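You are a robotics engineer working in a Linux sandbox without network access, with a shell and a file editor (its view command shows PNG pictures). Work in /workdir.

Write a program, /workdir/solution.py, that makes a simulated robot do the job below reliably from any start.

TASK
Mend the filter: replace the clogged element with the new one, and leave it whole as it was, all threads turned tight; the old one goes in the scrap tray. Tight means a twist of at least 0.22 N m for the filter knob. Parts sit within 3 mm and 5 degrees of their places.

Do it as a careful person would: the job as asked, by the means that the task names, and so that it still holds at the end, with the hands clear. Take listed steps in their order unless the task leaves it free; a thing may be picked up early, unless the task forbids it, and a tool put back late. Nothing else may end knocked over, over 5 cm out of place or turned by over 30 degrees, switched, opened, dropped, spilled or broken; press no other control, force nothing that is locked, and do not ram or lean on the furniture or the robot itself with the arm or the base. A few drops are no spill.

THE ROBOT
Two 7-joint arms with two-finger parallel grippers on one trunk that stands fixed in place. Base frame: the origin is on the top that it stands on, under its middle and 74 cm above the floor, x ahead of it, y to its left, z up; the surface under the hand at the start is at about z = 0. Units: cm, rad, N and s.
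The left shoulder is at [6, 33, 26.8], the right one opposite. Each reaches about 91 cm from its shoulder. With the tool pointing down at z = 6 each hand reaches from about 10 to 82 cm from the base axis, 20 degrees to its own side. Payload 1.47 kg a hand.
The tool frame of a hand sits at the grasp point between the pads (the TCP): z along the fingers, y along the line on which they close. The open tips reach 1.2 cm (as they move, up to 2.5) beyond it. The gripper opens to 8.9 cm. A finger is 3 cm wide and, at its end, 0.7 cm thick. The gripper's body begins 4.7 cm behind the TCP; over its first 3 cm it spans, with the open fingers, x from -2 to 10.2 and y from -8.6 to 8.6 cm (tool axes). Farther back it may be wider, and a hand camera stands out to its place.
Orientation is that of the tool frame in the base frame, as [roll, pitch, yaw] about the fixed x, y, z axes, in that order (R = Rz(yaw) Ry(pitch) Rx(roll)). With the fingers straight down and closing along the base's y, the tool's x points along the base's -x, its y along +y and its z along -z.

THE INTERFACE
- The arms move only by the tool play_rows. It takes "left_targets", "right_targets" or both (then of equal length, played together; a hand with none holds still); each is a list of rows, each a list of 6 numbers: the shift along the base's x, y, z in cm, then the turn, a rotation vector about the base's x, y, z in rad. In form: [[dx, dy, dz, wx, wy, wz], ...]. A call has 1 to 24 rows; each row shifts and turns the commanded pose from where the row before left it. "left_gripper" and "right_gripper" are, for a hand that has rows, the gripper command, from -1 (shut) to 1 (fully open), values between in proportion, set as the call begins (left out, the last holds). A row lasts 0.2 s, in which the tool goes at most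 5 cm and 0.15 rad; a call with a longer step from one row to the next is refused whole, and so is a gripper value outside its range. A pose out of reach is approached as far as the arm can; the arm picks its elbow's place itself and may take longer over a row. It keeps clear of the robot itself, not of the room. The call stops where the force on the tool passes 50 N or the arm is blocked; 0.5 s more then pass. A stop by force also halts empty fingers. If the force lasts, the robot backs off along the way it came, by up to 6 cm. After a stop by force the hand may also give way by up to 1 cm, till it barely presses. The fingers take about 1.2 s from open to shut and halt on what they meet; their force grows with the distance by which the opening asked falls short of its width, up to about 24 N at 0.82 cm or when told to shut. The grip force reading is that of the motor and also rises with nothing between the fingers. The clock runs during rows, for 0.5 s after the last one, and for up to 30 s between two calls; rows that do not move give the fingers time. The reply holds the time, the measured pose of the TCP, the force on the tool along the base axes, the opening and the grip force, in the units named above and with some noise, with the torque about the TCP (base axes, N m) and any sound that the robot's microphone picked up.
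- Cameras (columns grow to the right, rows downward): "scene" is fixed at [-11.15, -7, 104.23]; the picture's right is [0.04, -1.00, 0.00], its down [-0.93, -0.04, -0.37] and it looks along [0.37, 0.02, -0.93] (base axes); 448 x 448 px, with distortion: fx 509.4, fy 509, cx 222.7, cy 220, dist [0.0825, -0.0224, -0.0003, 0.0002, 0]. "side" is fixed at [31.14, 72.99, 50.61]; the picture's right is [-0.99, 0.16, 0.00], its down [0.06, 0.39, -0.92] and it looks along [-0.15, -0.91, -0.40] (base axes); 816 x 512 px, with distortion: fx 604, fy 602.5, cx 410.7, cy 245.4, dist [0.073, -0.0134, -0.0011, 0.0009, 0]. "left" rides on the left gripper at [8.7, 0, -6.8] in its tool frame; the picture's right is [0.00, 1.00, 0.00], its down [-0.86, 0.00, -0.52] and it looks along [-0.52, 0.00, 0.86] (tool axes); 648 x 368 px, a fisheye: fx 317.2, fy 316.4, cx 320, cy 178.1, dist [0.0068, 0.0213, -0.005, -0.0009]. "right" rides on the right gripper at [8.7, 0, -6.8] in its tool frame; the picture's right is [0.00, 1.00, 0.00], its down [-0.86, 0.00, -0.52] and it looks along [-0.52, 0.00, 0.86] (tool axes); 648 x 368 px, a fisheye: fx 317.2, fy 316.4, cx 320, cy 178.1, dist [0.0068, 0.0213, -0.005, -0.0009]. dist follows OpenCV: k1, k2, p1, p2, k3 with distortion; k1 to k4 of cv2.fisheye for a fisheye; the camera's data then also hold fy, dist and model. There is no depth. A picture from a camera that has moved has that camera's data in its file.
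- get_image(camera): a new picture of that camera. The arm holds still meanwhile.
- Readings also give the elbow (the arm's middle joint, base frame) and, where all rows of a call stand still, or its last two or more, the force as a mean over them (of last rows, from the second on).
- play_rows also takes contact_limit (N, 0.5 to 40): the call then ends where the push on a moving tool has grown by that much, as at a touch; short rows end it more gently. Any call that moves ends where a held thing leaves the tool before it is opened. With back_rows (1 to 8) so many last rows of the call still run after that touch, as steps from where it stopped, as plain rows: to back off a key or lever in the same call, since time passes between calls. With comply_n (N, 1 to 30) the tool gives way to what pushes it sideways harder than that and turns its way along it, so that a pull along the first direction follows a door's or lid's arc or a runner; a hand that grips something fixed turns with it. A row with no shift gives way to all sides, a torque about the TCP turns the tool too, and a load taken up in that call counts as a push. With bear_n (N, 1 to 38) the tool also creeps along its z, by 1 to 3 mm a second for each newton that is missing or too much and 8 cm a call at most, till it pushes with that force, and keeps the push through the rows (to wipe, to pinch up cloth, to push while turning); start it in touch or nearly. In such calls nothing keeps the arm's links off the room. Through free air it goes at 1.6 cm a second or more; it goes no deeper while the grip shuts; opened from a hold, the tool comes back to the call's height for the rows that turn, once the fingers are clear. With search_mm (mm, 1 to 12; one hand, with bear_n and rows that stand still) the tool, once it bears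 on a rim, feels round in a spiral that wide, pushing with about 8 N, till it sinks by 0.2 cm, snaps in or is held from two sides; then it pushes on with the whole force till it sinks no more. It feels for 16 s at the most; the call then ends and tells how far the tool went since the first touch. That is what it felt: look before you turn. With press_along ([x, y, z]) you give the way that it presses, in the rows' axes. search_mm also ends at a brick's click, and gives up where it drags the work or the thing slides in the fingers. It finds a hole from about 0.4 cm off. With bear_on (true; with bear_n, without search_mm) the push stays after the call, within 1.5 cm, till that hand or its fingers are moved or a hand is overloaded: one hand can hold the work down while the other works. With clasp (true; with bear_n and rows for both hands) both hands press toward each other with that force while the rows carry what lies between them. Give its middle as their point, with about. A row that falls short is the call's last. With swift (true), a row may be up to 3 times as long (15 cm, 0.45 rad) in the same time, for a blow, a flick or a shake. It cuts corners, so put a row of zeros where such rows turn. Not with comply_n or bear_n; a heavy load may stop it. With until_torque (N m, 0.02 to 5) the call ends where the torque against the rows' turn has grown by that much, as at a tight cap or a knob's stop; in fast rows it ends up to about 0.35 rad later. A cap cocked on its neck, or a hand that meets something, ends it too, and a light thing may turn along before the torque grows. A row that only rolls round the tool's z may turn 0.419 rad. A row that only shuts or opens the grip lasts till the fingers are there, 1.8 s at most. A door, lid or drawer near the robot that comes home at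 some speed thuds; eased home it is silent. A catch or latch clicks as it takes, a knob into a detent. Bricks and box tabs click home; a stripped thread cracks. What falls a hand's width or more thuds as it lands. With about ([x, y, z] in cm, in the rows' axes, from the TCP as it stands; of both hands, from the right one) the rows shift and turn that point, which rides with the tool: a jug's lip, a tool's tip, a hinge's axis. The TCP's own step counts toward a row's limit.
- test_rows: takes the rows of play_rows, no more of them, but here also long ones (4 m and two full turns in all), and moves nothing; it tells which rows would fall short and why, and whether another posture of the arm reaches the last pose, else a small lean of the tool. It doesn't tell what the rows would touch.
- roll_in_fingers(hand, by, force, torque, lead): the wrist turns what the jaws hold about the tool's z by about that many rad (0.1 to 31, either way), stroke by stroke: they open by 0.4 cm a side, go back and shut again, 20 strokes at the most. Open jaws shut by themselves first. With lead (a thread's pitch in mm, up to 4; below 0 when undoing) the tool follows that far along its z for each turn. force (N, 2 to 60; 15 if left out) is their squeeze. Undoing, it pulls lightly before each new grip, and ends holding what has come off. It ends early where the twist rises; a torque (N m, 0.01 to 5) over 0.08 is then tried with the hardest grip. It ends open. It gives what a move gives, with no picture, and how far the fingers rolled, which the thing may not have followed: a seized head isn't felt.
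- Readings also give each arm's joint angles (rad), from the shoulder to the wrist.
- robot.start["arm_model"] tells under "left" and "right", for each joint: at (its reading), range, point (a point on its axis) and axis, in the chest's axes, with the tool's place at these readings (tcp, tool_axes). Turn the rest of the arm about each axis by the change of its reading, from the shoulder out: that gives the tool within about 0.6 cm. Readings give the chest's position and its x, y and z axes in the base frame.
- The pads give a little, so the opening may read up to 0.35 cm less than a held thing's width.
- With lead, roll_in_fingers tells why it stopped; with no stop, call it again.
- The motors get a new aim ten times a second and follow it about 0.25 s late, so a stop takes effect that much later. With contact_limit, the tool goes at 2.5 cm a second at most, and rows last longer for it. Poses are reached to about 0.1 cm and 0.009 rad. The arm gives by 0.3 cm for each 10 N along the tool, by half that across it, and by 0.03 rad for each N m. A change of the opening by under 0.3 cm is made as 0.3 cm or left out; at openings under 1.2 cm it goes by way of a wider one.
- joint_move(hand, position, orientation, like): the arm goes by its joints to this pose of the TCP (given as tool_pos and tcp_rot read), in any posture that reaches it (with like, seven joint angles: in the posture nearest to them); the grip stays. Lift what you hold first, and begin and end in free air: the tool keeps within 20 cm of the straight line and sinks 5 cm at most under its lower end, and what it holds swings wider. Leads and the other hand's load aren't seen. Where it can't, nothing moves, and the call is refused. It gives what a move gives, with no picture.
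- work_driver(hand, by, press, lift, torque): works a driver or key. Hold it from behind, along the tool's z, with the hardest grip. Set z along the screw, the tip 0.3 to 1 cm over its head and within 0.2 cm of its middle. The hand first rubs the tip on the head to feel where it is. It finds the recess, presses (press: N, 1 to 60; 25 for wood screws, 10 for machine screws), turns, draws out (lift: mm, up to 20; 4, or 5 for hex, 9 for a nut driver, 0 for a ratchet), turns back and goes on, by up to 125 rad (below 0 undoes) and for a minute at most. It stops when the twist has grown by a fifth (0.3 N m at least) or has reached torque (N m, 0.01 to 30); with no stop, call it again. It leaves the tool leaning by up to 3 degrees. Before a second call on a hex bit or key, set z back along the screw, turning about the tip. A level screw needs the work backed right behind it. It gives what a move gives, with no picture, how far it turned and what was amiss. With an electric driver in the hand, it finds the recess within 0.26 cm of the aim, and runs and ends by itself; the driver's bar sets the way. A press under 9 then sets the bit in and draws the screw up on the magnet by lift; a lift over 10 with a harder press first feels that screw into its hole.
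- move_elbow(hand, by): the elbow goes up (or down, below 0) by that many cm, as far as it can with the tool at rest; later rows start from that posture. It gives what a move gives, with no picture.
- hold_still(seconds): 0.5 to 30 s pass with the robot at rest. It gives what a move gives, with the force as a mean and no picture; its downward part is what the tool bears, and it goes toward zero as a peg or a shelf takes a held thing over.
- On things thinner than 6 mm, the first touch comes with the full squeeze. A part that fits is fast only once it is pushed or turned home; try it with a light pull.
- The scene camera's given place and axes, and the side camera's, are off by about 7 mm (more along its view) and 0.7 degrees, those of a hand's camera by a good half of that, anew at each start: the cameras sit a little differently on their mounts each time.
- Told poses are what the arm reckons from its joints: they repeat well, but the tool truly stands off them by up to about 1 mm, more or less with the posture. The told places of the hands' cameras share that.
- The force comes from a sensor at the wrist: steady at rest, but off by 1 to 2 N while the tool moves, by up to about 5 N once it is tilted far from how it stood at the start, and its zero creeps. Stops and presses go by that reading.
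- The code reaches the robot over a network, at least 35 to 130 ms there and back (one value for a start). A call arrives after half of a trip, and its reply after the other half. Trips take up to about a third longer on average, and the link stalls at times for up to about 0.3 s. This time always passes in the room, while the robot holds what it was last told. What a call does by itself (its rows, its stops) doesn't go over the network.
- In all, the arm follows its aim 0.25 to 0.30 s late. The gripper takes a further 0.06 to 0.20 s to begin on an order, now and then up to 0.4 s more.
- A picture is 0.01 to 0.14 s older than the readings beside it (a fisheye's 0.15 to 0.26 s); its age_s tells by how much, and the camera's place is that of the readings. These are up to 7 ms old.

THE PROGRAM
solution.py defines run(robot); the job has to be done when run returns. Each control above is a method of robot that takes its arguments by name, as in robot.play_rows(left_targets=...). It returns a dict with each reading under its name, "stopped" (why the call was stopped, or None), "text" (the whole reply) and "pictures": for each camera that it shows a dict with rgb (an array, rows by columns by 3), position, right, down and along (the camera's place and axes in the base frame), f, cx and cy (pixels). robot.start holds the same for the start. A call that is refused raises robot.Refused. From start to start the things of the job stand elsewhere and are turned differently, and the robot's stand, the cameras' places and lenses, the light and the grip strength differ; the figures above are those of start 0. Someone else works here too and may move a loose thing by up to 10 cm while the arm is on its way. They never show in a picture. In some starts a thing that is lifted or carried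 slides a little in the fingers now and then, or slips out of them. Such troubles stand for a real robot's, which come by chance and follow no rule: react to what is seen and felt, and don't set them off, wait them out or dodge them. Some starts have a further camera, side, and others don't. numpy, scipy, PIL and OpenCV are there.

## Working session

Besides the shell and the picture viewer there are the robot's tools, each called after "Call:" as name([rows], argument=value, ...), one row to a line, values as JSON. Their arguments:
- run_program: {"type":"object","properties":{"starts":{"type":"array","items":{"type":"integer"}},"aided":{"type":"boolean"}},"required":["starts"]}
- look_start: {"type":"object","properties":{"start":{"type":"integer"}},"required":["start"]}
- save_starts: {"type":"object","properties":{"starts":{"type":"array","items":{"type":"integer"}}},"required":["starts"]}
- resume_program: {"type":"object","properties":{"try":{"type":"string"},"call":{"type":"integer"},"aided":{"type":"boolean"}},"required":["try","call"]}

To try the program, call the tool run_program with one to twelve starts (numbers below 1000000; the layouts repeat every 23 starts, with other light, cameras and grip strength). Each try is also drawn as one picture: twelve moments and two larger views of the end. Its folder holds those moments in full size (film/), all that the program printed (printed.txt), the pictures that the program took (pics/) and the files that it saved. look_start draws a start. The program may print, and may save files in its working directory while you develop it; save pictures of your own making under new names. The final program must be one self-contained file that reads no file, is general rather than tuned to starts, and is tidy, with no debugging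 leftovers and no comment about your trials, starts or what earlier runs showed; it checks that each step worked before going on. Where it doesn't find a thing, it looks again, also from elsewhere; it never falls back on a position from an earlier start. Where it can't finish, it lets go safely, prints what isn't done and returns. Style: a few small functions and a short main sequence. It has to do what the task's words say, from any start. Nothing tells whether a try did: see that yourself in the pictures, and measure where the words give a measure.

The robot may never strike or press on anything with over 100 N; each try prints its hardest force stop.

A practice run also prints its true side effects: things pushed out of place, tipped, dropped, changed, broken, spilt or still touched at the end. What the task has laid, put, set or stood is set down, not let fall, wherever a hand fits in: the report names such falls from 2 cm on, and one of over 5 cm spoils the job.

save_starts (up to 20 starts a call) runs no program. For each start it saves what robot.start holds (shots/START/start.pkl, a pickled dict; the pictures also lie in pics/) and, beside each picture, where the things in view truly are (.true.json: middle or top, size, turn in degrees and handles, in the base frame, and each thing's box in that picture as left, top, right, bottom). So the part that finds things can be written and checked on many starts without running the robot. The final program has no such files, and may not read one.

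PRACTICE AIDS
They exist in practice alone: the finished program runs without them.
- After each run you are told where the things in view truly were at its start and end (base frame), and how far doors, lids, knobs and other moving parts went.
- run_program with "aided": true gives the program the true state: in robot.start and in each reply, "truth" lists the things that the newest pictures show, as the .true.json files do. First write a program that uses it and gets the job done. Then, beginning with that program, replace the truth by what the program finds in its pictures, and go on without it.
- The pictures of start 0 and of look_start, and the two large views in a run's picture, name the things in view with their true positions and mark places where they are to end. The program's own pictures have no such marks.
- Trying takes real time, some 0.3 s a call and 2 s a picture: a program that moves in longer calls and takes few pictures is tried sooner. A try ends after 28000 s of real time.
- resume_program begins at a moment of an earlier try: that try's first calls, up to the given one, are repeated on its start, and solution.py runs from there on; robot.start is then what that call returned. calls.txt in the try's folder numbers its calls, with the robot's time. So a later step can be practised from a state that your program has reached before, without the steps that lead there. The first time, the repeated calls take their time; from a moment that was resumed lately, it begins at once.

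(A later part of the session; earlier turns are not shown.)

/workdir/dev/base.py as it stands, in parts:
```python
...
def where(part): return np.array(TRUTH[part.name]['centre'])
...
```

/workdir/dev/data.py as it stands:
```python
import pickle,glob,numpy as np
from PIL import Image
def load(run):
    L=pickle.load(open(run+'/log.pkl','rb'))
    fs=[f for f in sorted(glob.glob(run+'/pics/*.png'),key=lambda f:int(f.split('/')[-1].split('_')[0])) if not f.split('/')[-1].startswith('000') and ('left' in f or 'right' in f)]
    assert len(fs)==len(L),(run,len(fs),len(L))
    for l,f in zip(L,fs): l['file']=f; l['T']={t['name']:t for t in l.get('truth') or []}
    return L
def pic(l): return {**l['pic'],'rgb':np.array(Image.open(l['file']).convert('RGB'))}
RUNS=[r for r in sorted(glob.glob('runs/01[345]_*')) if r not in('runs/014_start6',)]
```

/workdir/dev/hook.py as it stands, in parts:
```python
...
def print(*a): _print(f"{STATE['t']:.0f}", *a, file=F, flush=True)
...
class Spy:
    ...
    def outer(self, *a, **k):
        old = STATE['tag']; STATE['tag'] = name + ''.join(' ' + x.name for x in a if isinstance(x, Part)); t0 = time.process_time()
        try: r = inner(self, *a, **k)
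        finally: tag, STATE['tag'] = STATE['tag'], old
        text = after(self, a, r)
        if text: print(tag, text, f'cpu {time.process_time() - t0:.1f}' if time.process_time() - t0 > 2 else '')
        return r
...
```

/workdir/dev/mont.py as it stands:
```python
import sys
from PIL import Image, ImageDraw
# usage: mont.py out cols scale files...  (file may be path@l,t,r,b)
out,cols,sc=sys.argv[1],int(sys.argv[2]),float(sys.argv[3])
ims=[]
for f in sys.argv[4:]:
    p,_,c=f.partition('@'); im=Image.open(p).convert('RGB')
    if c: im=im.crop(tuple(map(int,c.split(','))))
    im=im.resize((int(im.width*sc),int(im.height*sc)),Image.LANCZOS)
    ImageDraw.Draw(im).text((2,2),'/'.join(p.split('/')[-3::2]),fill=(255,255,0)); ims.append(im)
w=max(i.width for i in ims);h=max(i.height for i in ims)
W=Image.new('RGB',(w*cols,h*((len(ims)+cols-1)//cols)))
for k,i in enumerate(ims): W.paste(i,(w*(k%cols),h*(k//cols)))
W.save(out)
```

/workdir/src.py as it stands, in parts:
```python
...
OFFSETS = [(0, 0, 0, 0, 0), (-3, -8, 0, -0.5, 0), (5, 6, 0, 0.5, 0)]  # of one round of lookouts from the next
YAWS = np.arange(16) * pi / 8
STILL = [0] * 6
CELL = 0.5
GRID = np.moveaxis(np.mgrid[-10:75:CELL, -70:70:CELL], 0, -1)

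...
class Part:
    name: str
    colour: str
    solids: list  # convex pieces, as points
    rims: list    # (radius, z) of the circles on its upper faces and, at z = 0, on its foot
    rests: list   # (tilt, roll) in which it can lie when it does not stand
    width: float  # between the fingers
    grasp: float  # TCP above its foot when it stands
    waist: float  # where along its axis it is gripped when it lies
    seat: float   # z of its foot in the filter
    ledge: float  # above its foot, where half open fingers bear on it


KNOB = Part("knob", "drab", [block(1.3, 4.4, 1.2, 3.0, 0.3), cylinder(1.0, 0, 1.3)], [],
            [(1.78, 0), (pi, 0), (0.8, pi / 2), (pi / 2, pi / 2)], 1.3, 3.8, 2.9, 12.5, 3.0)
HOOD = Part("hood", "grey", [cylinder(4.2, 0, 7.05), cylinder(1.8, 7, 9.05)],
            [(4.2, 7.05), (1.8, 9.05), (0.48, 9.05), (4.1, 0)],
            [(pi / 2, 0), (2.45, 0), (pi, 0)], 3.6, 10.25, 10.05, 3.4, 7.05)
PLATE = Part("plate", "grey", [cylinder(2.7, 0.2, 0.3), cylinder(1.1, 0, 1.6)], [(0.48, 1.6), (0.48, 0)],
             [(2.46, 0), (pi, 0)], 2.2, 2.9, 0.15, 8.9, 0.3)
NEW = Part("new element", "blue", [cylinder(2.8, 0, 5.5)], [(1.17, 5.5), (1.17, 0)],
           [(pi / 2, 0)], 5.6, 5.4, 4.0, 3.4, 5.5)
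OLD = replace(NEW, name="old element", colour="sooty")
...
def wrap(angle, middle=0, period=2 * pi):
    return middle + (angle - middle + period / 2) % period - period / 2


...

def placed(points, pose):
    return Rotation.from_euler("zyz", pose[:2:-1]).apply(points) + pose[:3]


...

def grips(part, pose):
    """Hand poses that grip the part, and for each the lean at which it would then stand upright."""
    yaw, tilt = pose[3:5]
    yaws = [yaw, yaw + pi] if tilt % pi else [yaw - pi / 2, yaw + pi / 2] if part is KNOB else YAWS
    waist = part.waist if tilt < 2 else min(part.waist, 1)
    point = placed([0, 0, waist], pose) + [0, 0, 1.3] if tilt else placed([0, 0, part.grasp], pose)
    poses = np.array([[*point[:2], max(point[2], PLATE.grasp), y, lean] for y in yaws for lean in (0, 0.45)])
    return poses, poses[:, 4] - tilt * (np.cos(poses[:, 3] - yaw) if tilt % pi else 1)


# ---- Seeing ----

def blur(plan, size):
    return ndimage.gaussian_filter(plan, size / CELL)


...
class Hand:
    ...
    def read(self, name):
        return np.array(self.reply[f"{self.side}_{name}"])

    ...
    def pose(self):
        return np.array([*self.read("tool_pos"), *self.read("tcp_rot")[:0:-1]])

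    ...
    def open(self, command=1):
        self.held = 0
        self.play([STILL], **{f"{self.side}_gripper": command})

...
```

```bash
cd /workdir; sed -n 170,215p runs/021_start22/log.txt | cut -c1-200; ls runs/021_start22 runs/021_start22/film; ls runs/021_start22/pics | tail -5; grep -n "touch hood\|touch.*13\.\|fit hood" runs/020_start0/log.txt | head -20
```

```text
1046    >> ['hardest press of base, trunk or arm so far: 59 N', 'stops so far: 1']
1048    >> ['hardest press of base, trunk or arm so far: 59 N', 'stops so far: 1']
1048 take hood (True, np.float64(0.0)) held 3.59 at [15.92  5.84 10.3  -1.18 -0.  ] 
1048 choose [32.22 -4.93 13.65  5.5   0.  ] twist 0.18 of 16 tests 1 
1049    >> ['hardest press of base, trunk or arm so far: 59 N', 'stops so far: 1']
1052    >> ['hardest press of base, trunk or arm so far: 59 N', 'stops so far: 1']
1058    >> ['hardest press of base, trunk or arm so far: 59 N', 'stops so far: 1']
1063    >> ['hardest press of base, trunk or arm so far: 59 N', 'stops so far: 1']
1069    >> ['hardest press of base, trunk or arm so far: 59 N', 'stops so far: 1']
1071    >> ['hardest press of base, trunk or arm so far: 59 N', 'stops so far: 1']
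1071 touch True z 13.68 to 12.45 
1073    >> ['hardest press of base, trunk or arm so far: 59 N', 'stops so far: 1']
1074    >> ['hardest press of base, trunk or arm so far: 59 N', 'stops so far: 1']
1075    >> ['hardest press of base, trunk or arm so far: 59 N', 'stops so far: 1']
1077    >> ['hardest press of base, trunk or arm so far: 59 N', 'stops so far: 1']
1077 touch True z 13.31 to 11.75 
1078    >> ['hardest press of base, trunk or arm so far: 59 N', 'stops so far: 1']
1081    >> ['hardest press of base, trunk or arm so far: 59 N', 'stops so far: 1']
1082    >> ['hardest press of base, trunk or arm so far: 59 N', 'stops so far: 1']
1082 feel 10.4 excess 0.56 
1082 The hood: it does not sit.
1083    >> ['hardest press of base, trunk or arm so far: 59 N', 'stops so far: 1']
1083    >> ['hardest press of base, trunk or arm so far: 59 N', 'stops so far: 1']
1083 choose [32.22 -4.93 13.65  4.32  0.  ] twist -1.00 of 32 tests 1 
1086    >> ['hardest press of base, trunk or arm so far: 59 N', 'stops so far: 1']
1087    >> ['hardest press of base, trunk or arm so far: 59 N', 'stops so far: 1']
1090    >> ['hardest press of base, trunk or arm so far: 59 N', 'stops so far: 1']
1091    >> ['hardest press of base, trunk or arm so far: 59 N', 'stops so far: 1']
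1093    >> ['hardest press of base, trunk or arm so far: 59 N', 'stops so far: 1']
1093 take hood (True, np.float64(0.0)) held 3.33 at [32.28 -4.92 13.7  -1.96 -0.  ] 
1094    >> ['hardest press of base, trunk or arm so far: 59 N', 'stops so far: 1']
1094 touch True z 13.70 to 12.45 
1096    >> ['hardest press of base, trunk or arm so far: 59 N', 'stops so far: 1']
1096    >> ['hardest press of base, trunk or arm so far: 59 N', 'stops so far: 1']
1098    >> ['hardest press of base, trunk or arm so far: 59 N', 'stops so far: 1']
1100    >> ['hardest press of base, trunk or arm so far: 59 N', 'stops so far: 1']
1100 touch True z 13.32 to 11.75 
1101    >> ['hardest press of base, trunk or arm so far: 59 N', 'stops so far: 1']
1103    >> ['hardest press of base, trunk or arm so far: 59 N', 'stops so far: 1']
1104    >> ['hardest press of base, trunk or arm so far: 59 N', 'stops so far: 1']
1104 feel 10.4 excess 0.57 
1104 The hood: it does not sit.
1105    >> ['hardest press of base, trunk or arm so far: 59 N', 'stops so far: 1']
1105    >> ['hardest press of base, trunk or arm so far: 59 N', 'stops so far: 1']
1105 choose [32.22 -4.93 13.65  0.39  0.  ] twist 1.36 of 32 tests 1 
1110    >> ['hardest press of base, trunk or arm so far: 59 N', 'stops so far: 1']
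runs/021_start22:
calls.txt
film
film.png
heights.npz
log.pkl
log.txt
pics
printed.txt
solution.py

runs/021_start22/film:
00_0s.png
01_57s.png
02_95s.png
03_155s.png
04_218s.png
05_360s.png
06_500s.png
07_737s.png
08_863s.png
09_1069s.png
10_1248s.png
11_1502s.png
947_left.png
952_left.json
952_left.png
955_left.json
955_left.png
47:566 touch True z 13.67 to 13.05 
48:569 fit hood True 
```

```bash
cd /workdir; python - <<'E'
from PIL import Image
im=Image.open('runs/021_start22/film/10_1248s.png'); print(im.size)
im2=Image.open('start0/pics/000_side.png'); print(im2.size)
E
python dev/mont.py v/a.png 2 1 runs/021_start22/film/10_1248s.png runs/021_start22/film/09_1069s.png start0/pics/000_side.png
```

```text
(640, 400)
(816, 512)
```

View /workdir/v/a.png

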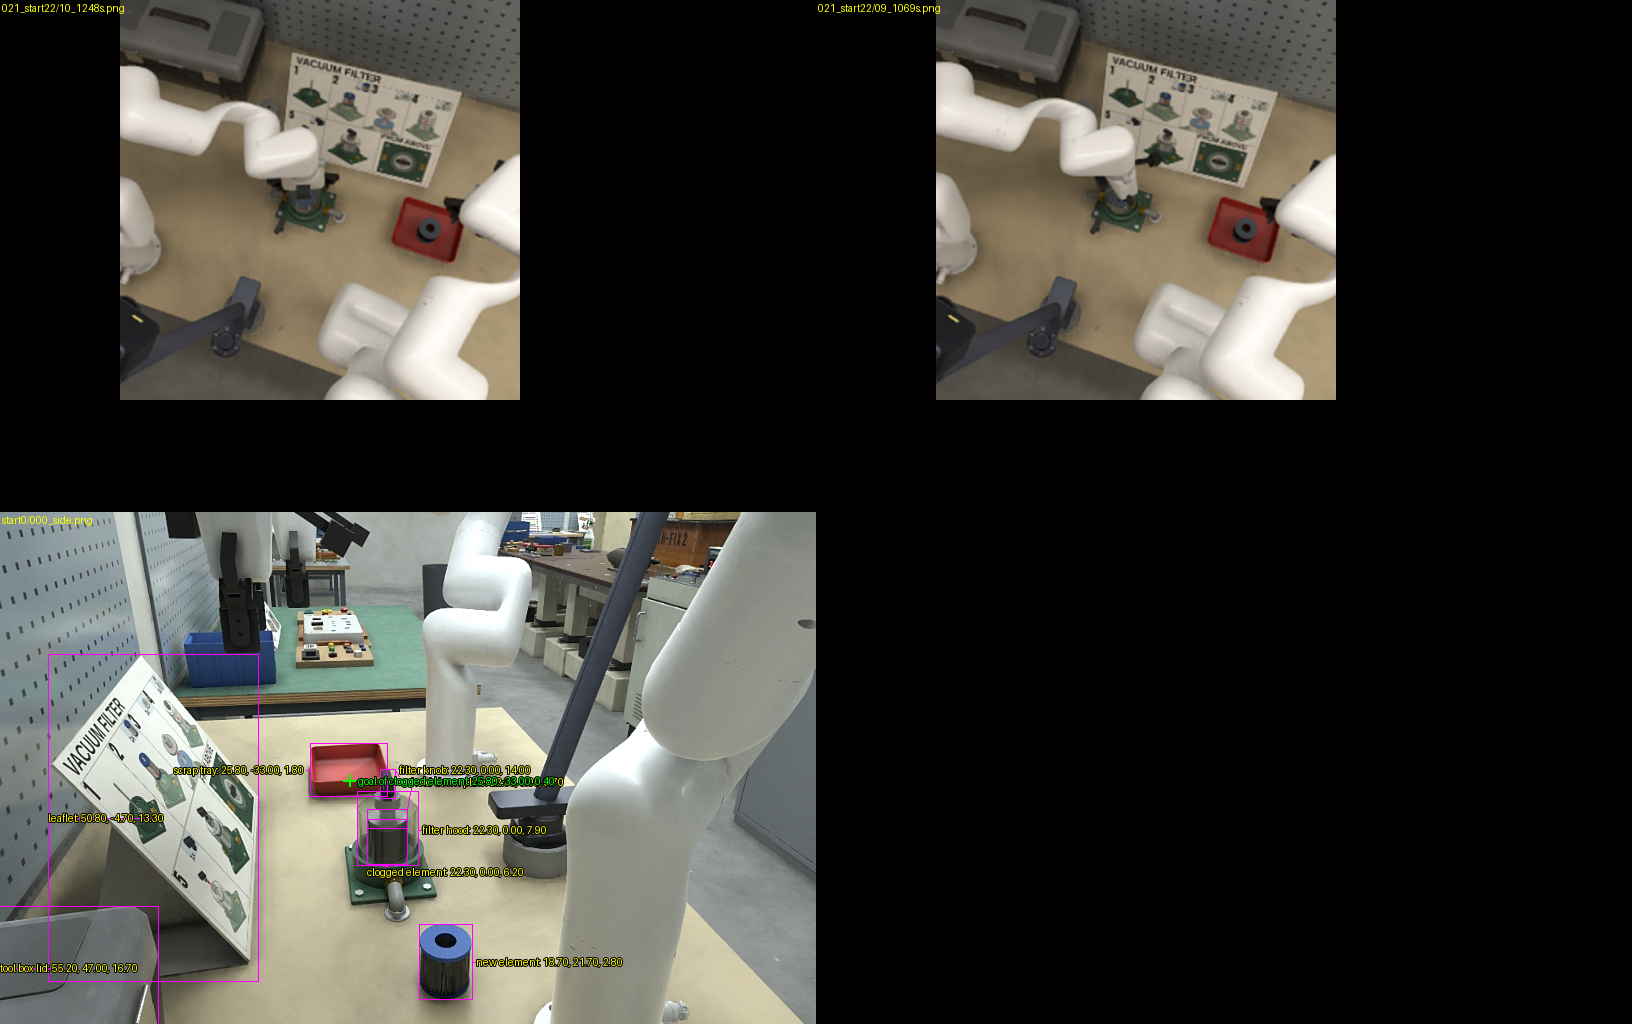

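```bash
cd /workdir; cat dev/drops.py; python dev/drops.py 021 | cut -c1-250 | head -90; cat dev/ev7.py dev/f0.py dev/cases.py
```

```text
import sys,re,glob,numpy as np
short=dict([('it is no longer where it was','C'),('something is in the way','W'),('the fingers missed it','M'),('it is out of reach','R'),('it slipped out of the fingers','S'),('it does not sit','sit'),('it does not go over the rod','rod')])
for r in sorted(glob.glob('runs/%s_*'%sys.argv[1])):
    T=open(r+'/log.txt').read().split('\n'); 
    ax=[l for l in T if 'calibrate knob' in l]
    if not ax: print(r,'no filter'); continue
    ax=np.array(eval(re.search(r'truth (\[.*?\])',ax[0])[1]))[:2]; out=[]; cur=None; last=None
    for l in T:
        m=re.search(r'search (.*?) \[(.*?)\] mid \[(.*?)\] (?:truth (\[.*?\]) yaw \S+ tilt (\d+))?',l)
        if 'DROP' in l or ('slipped' in l):
            cur=[l.split()[0],l.split()[2][:5]]; out.append(cur); last=None
        elif cur is None: continue
        elif m and m[4]:
            c=np.array(eval(m[4])); mid=np.array(m[3].split(),float); p=np.array(m[2].split(),float)
            key=(tuple(np.round(c)),m[5])
            if key!=last: cur.append(f"({c[0]-ax[0]:.0f},{c[1]-ax[1]:.0f},{c[2]:.1f})t{m[5]}"); last=key
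            d=np.linalg.norm(mid[:2]-c[:2]); cur.append('far' if d>3 else f"{np.degrees(p[4]):.0f}"+("'" if p[5] else ''))
        elif m: cur.append('unseen')
        elif ' The ' in l and 'purpose' not in l: k=l.split(': ',1)[1].rstrip('.'); cur.append(short.get(k,k[:40]))
        elif ' take ' in l: cur.append('OK' if 'True' in l else 'turn')
        elif 'LOST' in l: cur.append('LOST'); cur=None
        elif 'BROUGHT' in l: cur=None
    print(r[5:],ax,[l for l in T if 'Stopped' in l or 'CRASH' in l])
    for o in out:
        if len(o)==5 and o[-1]=='OK' and len(sys.argv)>2: continue
        print('  ',' '.join(o))
021_start13 [22.3  5. ] []
   205 knob (10,2,0.9)t102 102 W 102 W 102 W LOST
   374 hood (0,0,8.6)t3 0 OK
   421 hood (18,50,4.2)t90 far M 90 W 90 W LOST
   564 plate (0,0,9.7)t0 0 M 0 M 0 OK
   695 plate (8,12,0.8)t0 0 OK
   804 old (-25,-22,2.8)t90 90 W 90 the arm fell short 90 turn (-5,-59,3.5)t162 0 OK
   988 old (-3,-59,2.8)t180 0 OK
   1129 new (8,35,2.8)t0 0 OK
   1172 new (19,37,2.8)t90 90 C 90 C 90 C LOST
   1272 plate (10,17,0.8)t0 0 OK
   1322 plate (8,11,0.8)t0 0 OK sit M (0,0,5.0)t0 0 M 141 C LOST
021_start14 [27.3  5. ] []
   202 knob (11,-13,0.9)t102 102 turn C (6,23,0.9)t102 102 turn C (4,23,0.9)t102 102 turn (3,18,0.9)t102 102 turn (6,19,0.9)t102 102 turn (15,22,1.5)t0 0 OK
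   656 knob (12,19,0.9)t102 102 turn LOST
   728 hood (15,3,4.1)t90 90 turn (12,21,4.5)t0 0 OK
   858 plate (13,9,0.8)t0 0 OK
   893 plate (15,24,1.2)t155 180 C far M far M LOST
   1009 old (6,-14,2.8)t0 0 OK
   1049 old (6,-14,2.8)t0 0 OK
   1094 old (5,-13,2.8)t0 0 OK
   1193 new (-4,17,2.8)t180 0 OK
   1223 new (-4,19,2.8)t180 0 OK
   1402 hood (10,20,4.5)t0 far C far M far M LOST
021_start15 [27.3  5. ] []
   216 knob (-4,36,0.9)t102 102 turn (3,38,1.5)t0 0 OK
   340 knob (3,38,1.5)t0 0 OK
   433 hood (10,15,4.2)t90 far C far M far C LOST
   637 old (4,-11,2.8)t0 0 OK
   680 old (5,-12,2.8)t0 0 OK
   816 new (16,20,2.8)t0 0 OK
   858 new (11,6,2.8)t180 0 OK
   965 plate (3,23,0.8)t0 0 OK
   1014 plate (3,23,0.8)t0 far OK
   1238 knob (-4,31,0.9)t102 102 turn C (4,31,0.9)t102 102 turn C (2,31,0.9)t102 102 turn C (4,25,0.9)t102 102 turn C (2,25,0.9)t102 102 turn LOST
021_start16 [27.3  0. ] []
   228 hood (21,20,4.5)t0 0 OK
   270 hood (-10,23,4.2)t90 90 turn (17,18,4.5)t0 0 OK
   413 plate (9,18,0.8)t0 0 OK
   462 plate (-6,46,0.8)t180 180 C 180 C 180 C the arm fell short LOST
   625 old (0,0,6.2)t0 0 W 0 W 0 OK
   738 old (0,0,6.2)t0 0 W 0 OK
   886 new (6,8,3.4)t17 0 C 0 C 0 C LOST
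   1123 hood (16,23,4.5)t0 0 OK
   1170 hood (29,22,4.5)t180 far M far M far M LOST
021_start17 [32.3 10. ] []
   188 knob (12,17,1.5)t0 0 OK
   240 knob (30,19,0.9)t102 far C 102 W 102 W LOST
   420 hood (2,14,4.4)t87 far M far C far M LOST
   557 plate (14,13,0.8)t0 far M 0 OK
   636 plate (14,13,0.8)t0 0 OK
   740 old (5,-15,2.8)t90 90 W 90 W 90 W LOST
   930 new (5,29,2.8)t0 0 OK
   966 new (3,29,2.8)t0 0 OK
   1058 plate (8,8,0.8)t180 180 W 180 W 180 W LOST
021_start18 [27.3 10. ] []
   184 knob (2,14,0.9)t102 102 turn C (2,22,0.9)t102 102 turn (4,19,0.9)t102 102 turn (5,20,1.5)t0 0 OK
   464 knob (6,20,1.5)t0 0 OK
   555 hood (11,35,4.5)t180 180 turn the arm fell short (17,36,4.2)t90 far M far M far C LOST
   733 plate (6,10,1.2)t9 0 OK
   773 plate (7,14,0.8)t0 0 OK
   864 old (0,0,6.2)t0 0 OK
   898 old (0,-0,6.2)t0 0 OK
   995 new (-6,14,2.8)t0 0 turn OK
   1067 new (8,24,2.8)t0 0 OK
   1143 plate (7,34,0.8)t0 0 C (5,41,0.8)t0 0 OK
   1209 plate (8,30,0.8)t180 180 C far OK
021_start19 [32.3 -5. ] ['998 Stopped: the arm fell short. Not done: open filter, scrap old element, fit new element, close filter.']
   208 knob (0,0,14.6)t0 0 M 0 M far C LOST
   420 hood: (0,0,7.9)t0 0 OK stopped in row 1 (left hand): the force  0 OK stopped in row 3 (left hand): the force  0 OK stopped in row 3 (left hand): the force  180 C 0 M 0 OK
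   720 plate (0,0,9.7)t0 0 OK
   764 plate (-10,32,0.8)t180 180 C 180 C 180 turn the arm fell short (2,38,0.8)t180 180 turn the arm fell short the arm fell short the arm fell short LOST
021_start2 [22.3 -5. ] []
   202 knob (-20,24,0.9)t102 102 turn
   256 knob: (-22,26,1.5)t180 180 the arm fell short 180 the arm fell short 180 the arm fell short LOST
   400 hood (-17,26,4.2)t90 far M (-17,26,4.1)t90 far M far M LOST
   550 plate (4,18,0.8)t0 0 OK
   595 plate (4,18,0.8)t0 0 OK
   695 old (13,-2,2.7)t90 far M 90 W 90 W LOST
   862 new (10,4,2.8)t0 0 OK
   906 new (11,3,2.8)t90 90 W 90 W 90 W LOST
   1052 plate (-2,38,0.8)t180 180 C 180 C 180 C LOST
021_start20 [27.3  0. ] []
   203 knob (19,30,1.5)t180 180 W 180 turn (18,31,0.9)t102 102 W 102 W 102 W LOST
   480 hood (-0,0,8.7)t6 0 OK
   523 hood (0,0,10.5)t11 0 M (0,-0,8.6)t4 0 M the arm fell short 0 OK
   696 plate (7,10,0.8)t180 180 C 180 turn
   785 plate (7,10,0.8)t180 180 turn
   836 plate (7,10,0.8)t180 180 turn (20,33,0.9)t175 180 W 180 W 180 W LOST
   1047 old (8,-20,2.8)t90 90 W 90 W 90 turn (22,-35,2.8)t0 0 OK
# usage: ev7.py module [part]   module has find(views, part, seat) -> (pose, info)
import sys,importlib,time; sys.path[:0]=['.','dev']
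from data import *
from multiprocessing import Pool
M=importlib.import_module(sys.argv[1]); np.set_printoptions(suppress=True,precision=1,linewidth=200)
C=pickle.load(open('dev/cases.pkl','rb')); P={p.name:p for p in (M.KNOB,M.HOOD,M.PLATE,M.NEW,M.OLD)}
sel=sys.argv[2] if len(sys.argv)>2 else ''
idx=[int(i) for i in sel.split(',')] if sel[:1].isdigit() else [i for i,c in enumerate(C) if sel in c['part'] and len(c['views'])>=5]
def f(i):
    c=C[i]; part=P[c['part']]; t=time.process_time(); views=[M.View(pic(l),*c['cal']) for l in c['views']]
    pose,info=M.find(views,part,np.array([*c['axis'],part.seat,0,0,0.]))
    b=M.body(part,pose); mid=(b.min(0)+b.max(0))/2; T=c['truth']; d=np.linalg.norm(mid[:2]-T['centre'][:2]); tilt=np.degrees(pose[4]); tt=T['tilt']
    if 'element' in part.name: tilt,tt=min(tilt,180-tilt),min(tt,180-tt)
    ok=d<1.3 and abs(tilt-tt)<21
    return ok,part.name,tt>2,f"{i} {c['run'][5:]} {part.name} {np.array(T['centre'])-[*c['axis'],0]} t{T['tilt']} -> d {d:.1f} t{tilt:.0f} {info}",time.process_time()-t,d
with Pool(2) as p: R=p.map(f,idx,1)
for r in R:
    if not r[0] or sel[:1].isdigit(): print(r[3])
import collections; S=collections.defaultdict(list)
for r in R: S[r[1],r[2]].append(r)
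print('; '.join(f"{k[0]}{' odd' if k[1] else ''} {sum(r[0] for r in v)}/{len(v)}" for k,v in sorted(S.items())), f"| cpu {np.mean([r[4] for r in R]):.1f} max {max(r[4] for r in R):.0f} err {np.mean([r[5] for r in R if r[0]]):.2f}")
from src_v2 import *
def find(views, part, seat):
    poses=[seat]
    for view in views:
        for rest in [(0,0),*part.rests]:
            z=placed([0,0,part.grasp-1.3],resting(part,[0,0,0],0,*rest))[2]
            poses+=view.guesses(part,[(*p,0) for p in view.patches(part.colour,z)],[rest],2.5)
        poses+=view.guesses(part,[seat[:3]],[(0,0)],1)
    s=[support(views,part,p,0.7) for p in poses]
    return poses[np.argmax(s)],f"sup {max(s):.2f} n {len(poses)}"
# distinct search cases (first survey for each resting pose) from logged runs
import sys; sys.path[:0]=['.','dev']
from data import *
import itertools
NAMES={'knob':'filter knob','hood':'filter hood','plate':'hold-down plate','new element':'new element','old element':'clogged element'}
def cases(runs,first=True):
    out=[]
    for run in runs:
        L=load(run); cal={l['side']:l['cal'] for l in L if 'cal' in l}; seen=set()
        groups=[]
        for l in L:
            if groups and groups[-1][-1]['tag']==l['tag'] and l['t']-groups[-1][-1]['t']<9 and len(groups[-1])<6: groups[-1].append(l)
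            else: groups.append([l])
        for g in groups:
            if not g[0]['tag'].startswith('search '): continue
            part=g[0]['tag'][7:]; T={k:t for l in g for k,t in l['T'].items()}; t=T.get(NAMES[part])
            if not t: continue
            key=(part,tuple(np.round(t['centre'])),t['tilt'])
            if key in seen and first: continue
            seen.add(key); out.append(dict(run=run,part=part,truth=t,T=T,views=g,cal=cal[g[0]['side']],ref=L[:6],axis=L[0]['T']['filter knob']['centre'][:2]))
    return out
if __name__=='__main__':
    from src import View
    C=[c for c in cases(sorted(glob.glob('runs/02[01]_*'))) if c['part']==sys.argv[1] and c['truth']['tilt']>2]; rows=[]
    for c in C:
        row=[]; print(c['run'],c['truth']['centre'],c['truth']['tilt'])
        for l in c['views']:
            v=View.__new__(View); v.picture=pic(l); v.error=c['cal'][0]
            u,w=v.project(np.array(c['truth']['centre'])).astype(int); R=55
            row.append(np.array(Image.fromarray(v.picture['rgb']).crop((u-R,w-R,u+R,w+R))))
        rows.append(np.hstack((row+[row[0]*0]*6)[:6]))
    if len(rows)%2: rows.append(rows[0]*0)
    Image.fromarray(np.vstack([np.hstack(rows[i:i+2]) for i in range(0,len(rows),2)])).save('v/m.png')
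```

```bash
cd /workdir; cat /tmp/bash_jobs.1000/108f6251fe96/stdout | tail -n +4 | cut -c1-150; cat dev/data.py dev/hmap.py; grep -v ">> \['hardest" runs/021_start2/log.txt | sed -n 15,60p | cut -c1-260
```

```text
import pickle,glob,numpy as np
from PIL import Image
def load(run):
    L=pickle.load(open(run+'/log.pkl','rb'))
    fs=[f for f in sorted(glob.glob(run+'/pics/*.png'),key=lambda f:int(f.split('/')[-1].split('_')[0])) if not f.split('/')[-1].startswith('000') and ('left' in f or 'right' in f)]
    assert len(fs)==len(L),(run,len(fs),len(L))
    for l,f in zip(L,fs): l['file']=f; l['T']={t['name']:t for t in l.get('truth') or []}
    return L
def pic(l): return {**l['pic'],'rgb':np.array(Image.open(l['file']).convert('RGB'))}
RUNS=[r for r in sorted(glob.glob('runs/01[345]_*')) if r not in('runs/014_start6',)]
import sys,numpy as np,cv2
from PIL import Image
out=sys.argv[1]; ims=[]
for a in sys.argv[2:]:
    r,_,i=a.partition('@'); H=np.load(r+'/heights.npz')['arr_0'].astype(float); h=H[int(i or 0)]
    im=cv2.applyColorMap((np.sqrt(h/30)*255).astype(np.uint8),cv2.COLORMAP_VIRIDIS)[::-1,::-1,::-1]
    im=cv2.resize(np.ascontiguousarray(im),None,fx=2,fy=2,interpolation=cv2.INTER_NEAREST)
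    for x in range(0,71,10):
        for y in range(-60,61,10):
            cv2.circle(im,(int((70-y)*4),int((75-x)*4)),2 if x==0 or y==0 else 1,(255,255,255),-1)
    cv2.putText(im,a,(2,12),0,0.4,(255,0,0)); ims.append(im)
while len(ims)%2: ims.append(ims[0]*0)
Image.fromarray(np.vstack([np.hstack(ims[i:i+2]) for i in range(0,len(ims),2)])).save(out)
280 choose [ 0.45 21.22  3.3  -1.7   0.45] twist 0.31 of 4 tests 7 
305    >> ["left hand out of reach, approached as far as the arm can: row 6 (row 6: the arm would meet the robot's body; s"]
305 The knob: the arm fell short.
326 search knob [-0.42 20.82  3.   -0.17  3.14  0.  ] mid [-0.42 20.82  1.5 ] truth [-0.2, 21.1, 1.5] yaw 83.0 tilt 180 cpu 12.6
326 choose [-0.42 20.82  3.3  -1.74  0.45] twist 0.32 of 4 tests 7 
345    >> ["left hand out of reach, approached as far as the arm can: row 2 (row 2: the arm would meet the robot's body; s"]
345 The knob: the arm fell short.
366 search knob [ 0.33 20.77  3.   -0.15  3.14  0.  ] mid [ 0.33 20.77  1.5 ] truth [-0.2, 21.1, 1.5] yaw 83.0 tilt 180 cpu 12.3
366 choose [ 0.33 20.77  3.3  -1.72  0.45] twist 0.28 of 4 tests 7 
383    >> ["left hand out of reach, approached as far as the arm can: row 22 (row 22: the arm would meet the robot's body;"]
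383 The knob: the arm fell short.
385 LOST knob truth [-0.2, 21.1, 1.5] yaw 83.0 tilt 180
386 choose [22.2  -4.94 13.65  5.11  0.  ] twist -0.01 of 32 tests 1 
396 take hood (True, np.float64(0.0)) held 3.32 at [22.28 -4.93 13.69 -1.17 -0.  ] 
396 choose [26.   18.   10.25  5.5   0.  ] twist -0.14 of 2992 tests 1 
400 DROP hood at [26.82 10.78 25.75 -0.92 -0.01]
401    >> ['heard: thud']
401 The hood: dropped on purpose.
421 search hood [22.2  -4.94  3.4   0.    0.    0.  ] mid [22.2  -4.94  7.93] truth [5.6, 20.7, 4.2] yaw 157.0 tilt 90 cpu 7.2
421 choose [22.2  -4.94 13.65  5.11  0.  ] twist -0.01 of 32 tests 7 
442 The hood: the fingers missed it.
466 search hood [22.2  -4.94  3.4   0.    0.    0.  ] mid [22.2  -4.94  7.93] truth [5.4, 20.6, 4.1] yaw 157.0 tilt 90 cpu 6.3
466 choose [22.2  -4.94 13.65  3.93  0.  ] twist -1.19 of 32 tests 7 
487 The hood: the fingers missed it.
511 search hood [22.2  -4.94  3.4   0.    0.    0.  ] mid [22.2  -4.94  7.93] truth [5.4, 20.6, 4.1] yaw 157.0 tilt 90 cpu 6.7
511 choose [22.2  -4.94 13.65  0.79  0.  ] twist 1.95 of 32 tests 7 
530 The hood: the fingers missed it.
533 LOST hood truth [5.4, 20.6, 4.1] yaw 157.0 tilt 90
535 choose [22.2  -4.94 11.8   5.11  0.  ] twist -0.01 of 32 tests 1 
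547 take plate (True, np.float64(0.0)) held 2.05 at [22.19 -4.95 11.8  -1.18 -0.  ] 
547 choose [26.  18.   2.9  5.5  0. ] twist -0.14 of 3024 tests 1 
550 DROP plate at [26.8  10.82 21.   -0.92  0.  ]
551    >> ['heard: thud']
551 The plate: dropped on purpose.
571 search plate [27.11 12.58  0.    0.    0.    0.  ] mid [27.11 12.58  0.8 ] truth [26.8, 12.5, 0.8] yaw -73.0 tilt 0 cpu 3.9
571 choose [27.11 12.58  2.9   4.71  0.  ] twist -0.80 of 32 tests 7 
582 confirm plate [26.82 12.3   0.    0.    0.    0.  ] shift [-0.3  -0.27  0.  ] truth [26.8, 12.5, 0.8] yaw -73.0 tilt 0 
591 confirm plate [26.83 12.64  0.    0.    0.    0.  ] shift [0.01 0.34 0.  ] truth [26.8, 12.5, 0.8] yaw -73.0 tilt 0 
594 take plate (True, np.float64(0.0)) held 2.05 at [26.77 12.64  2.9  -1.58  0.  ] cpu 4.0
594 choose [32.   18.    2.9   5.89  0.  ] twist 0.13 of 3088 tests 1 
595 DROP plate at [26.83 12.64  8.1  -1.58  0.  ]
596 The plate: dropped on purpose.
618 search plate [26.27 12.18  0.    0.    0.    0.  ] mid [26.27 12.18  0.8 ] truth [26.3, 12.6, 0.8] yaw -61.0 tilt 0 cpu 3.9
618 choose [26.27 12.18  2.9   1.57  0.  ] twist 2.37 of 32 tests 7 
626 confirm plate [26.17 12.61  0.    0.    0.    0.  ] shift [-0.1   0.43  0.  ] truth [26.3, 12.6, 0.8] yaw -61.0 tilt 0 
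635 confirm plate [26.27 12.52  0.    0.    0.    0.  ] shift [ 0.1  -0.09  0.  ] truth [26.3, 12.6, 0.8] yaw -61.0 tilt 0 
```

```bash
cd /workdir; python - <<'E'
s=open('src.py').read()
def rep(a,b,n=1):
    global s
    assert s.count(a)==n,(a,s.count(a))
    s=s.replace(a,b)
rep('''YAWS = np.arange(16) * pi / 8
''','''YAWS = np.arange(16) * pi / 8
LEANS = (-1.35, 0.5)     # between which the hand stays clear of the table
LEVELS = np.array([0, 3, 6, 9, 12, 15, 18])
''')
rep('''    rests: list   # (tilt, roll) in which it can lie when it does not stand
''','''    rests: list   # (tilt, roll) in which it can lie when it does not stand
    sides: int    # from which it can be gripped when it lies
''')
rep("(pi / 2, pi / 2)], 1.3, 3.8","(pi / 2, pi / 2)], 16, 1.3, 3.8")
rep("(pi, 0)], 3.6, 10.25, 10.05, 3.4, 7.05)","(pi, 0)], 2, 3.6, 10.25, 10.05, 3.4, 7.6)")
rep("(pi, 0)], 2.2, 2.9","(pi, 0)], 16, 2.2, 2.9")
rep("[(pi / 2, 0)], 5.6, 5.4","[(pi / 2, 0)], 4, 5.6, 5.4")
rep('''def placed(points, pose):''','''def frames(poses):
    return Rotation.from_euler("xyz", np.c_[np.full(len(poses), pi), poses[:, :2:-1]])


def carried(points, poses):
    """Points of the tool frame at each of the hand poses."""
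    return points @ frames(poses).inv().as_matrix() + poses[:, None, :3]


def placed(points, pose):''')
a=s.index('def grips(part, pose):'); b=s.index('# ---- Seeing')
s=s[:a]+'''def grips(part, pose):
    """Hand poses that grip the part, for each the lean that best rights it, and the tilt left then."""
    yaw, tilt = pose[3:5]
    turns = YAWS[::16 // part.sides] if tilt % pi else YAWS[4::8] if part is KNOB else YAWS
    turns, leans = np.array(list(product(turns, (0, LEANS[1])))).T
    ahead, aside = np.sin(tilt) * np.cos(turns), np.sin(tilt) * np.sin(turns)
    waists = np.where((tilt < 2) & (turns == 0) | (part.sides == 2), part.waist, min(part.grasp / 2, 1 + 9 * (tilt < 2)))
    points = placed(np.outer(waists if tilt else 0 * waists + part.grasp, [0, 0, 1]), pose) + [0, 0, 1.3 * (tilt > 0)]
    upright = leans - wrap(np.arctan2(ahead, np.cos(tilt)), 0.5)
    righting = upright.clip(*LEANS)
    poses = np.c_[points[:, :2], points[:, 2].clip(PLATE.grasp), yaw + turns, leans]
    return poses, righting, abs(upright - righting) + abs(np.arcsin(aside))


'''+s[b:]
open('src.py','w').write(s)
E
grep -n "waist" src.py; cat /tmp/bash_jobs.1000/108f6251fe96/stdout | tail -n +4 | cut -c1-150
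```

```text
76:    waist: float  # where along its axis it is gripped when it lies
141:    waists = np.where((tilt < 2) & (turns == 0) | (part.sides == 2), part.waist, min(part.grasp / 2, 1 + 9 * (tilt < 2)))
142:    points = placed(np.outer(waists if tilt else 0 * waists + part.grasp, [0, 0, 1]), pose) + [0, 0, 1.3 * (tilt > 0)]
```

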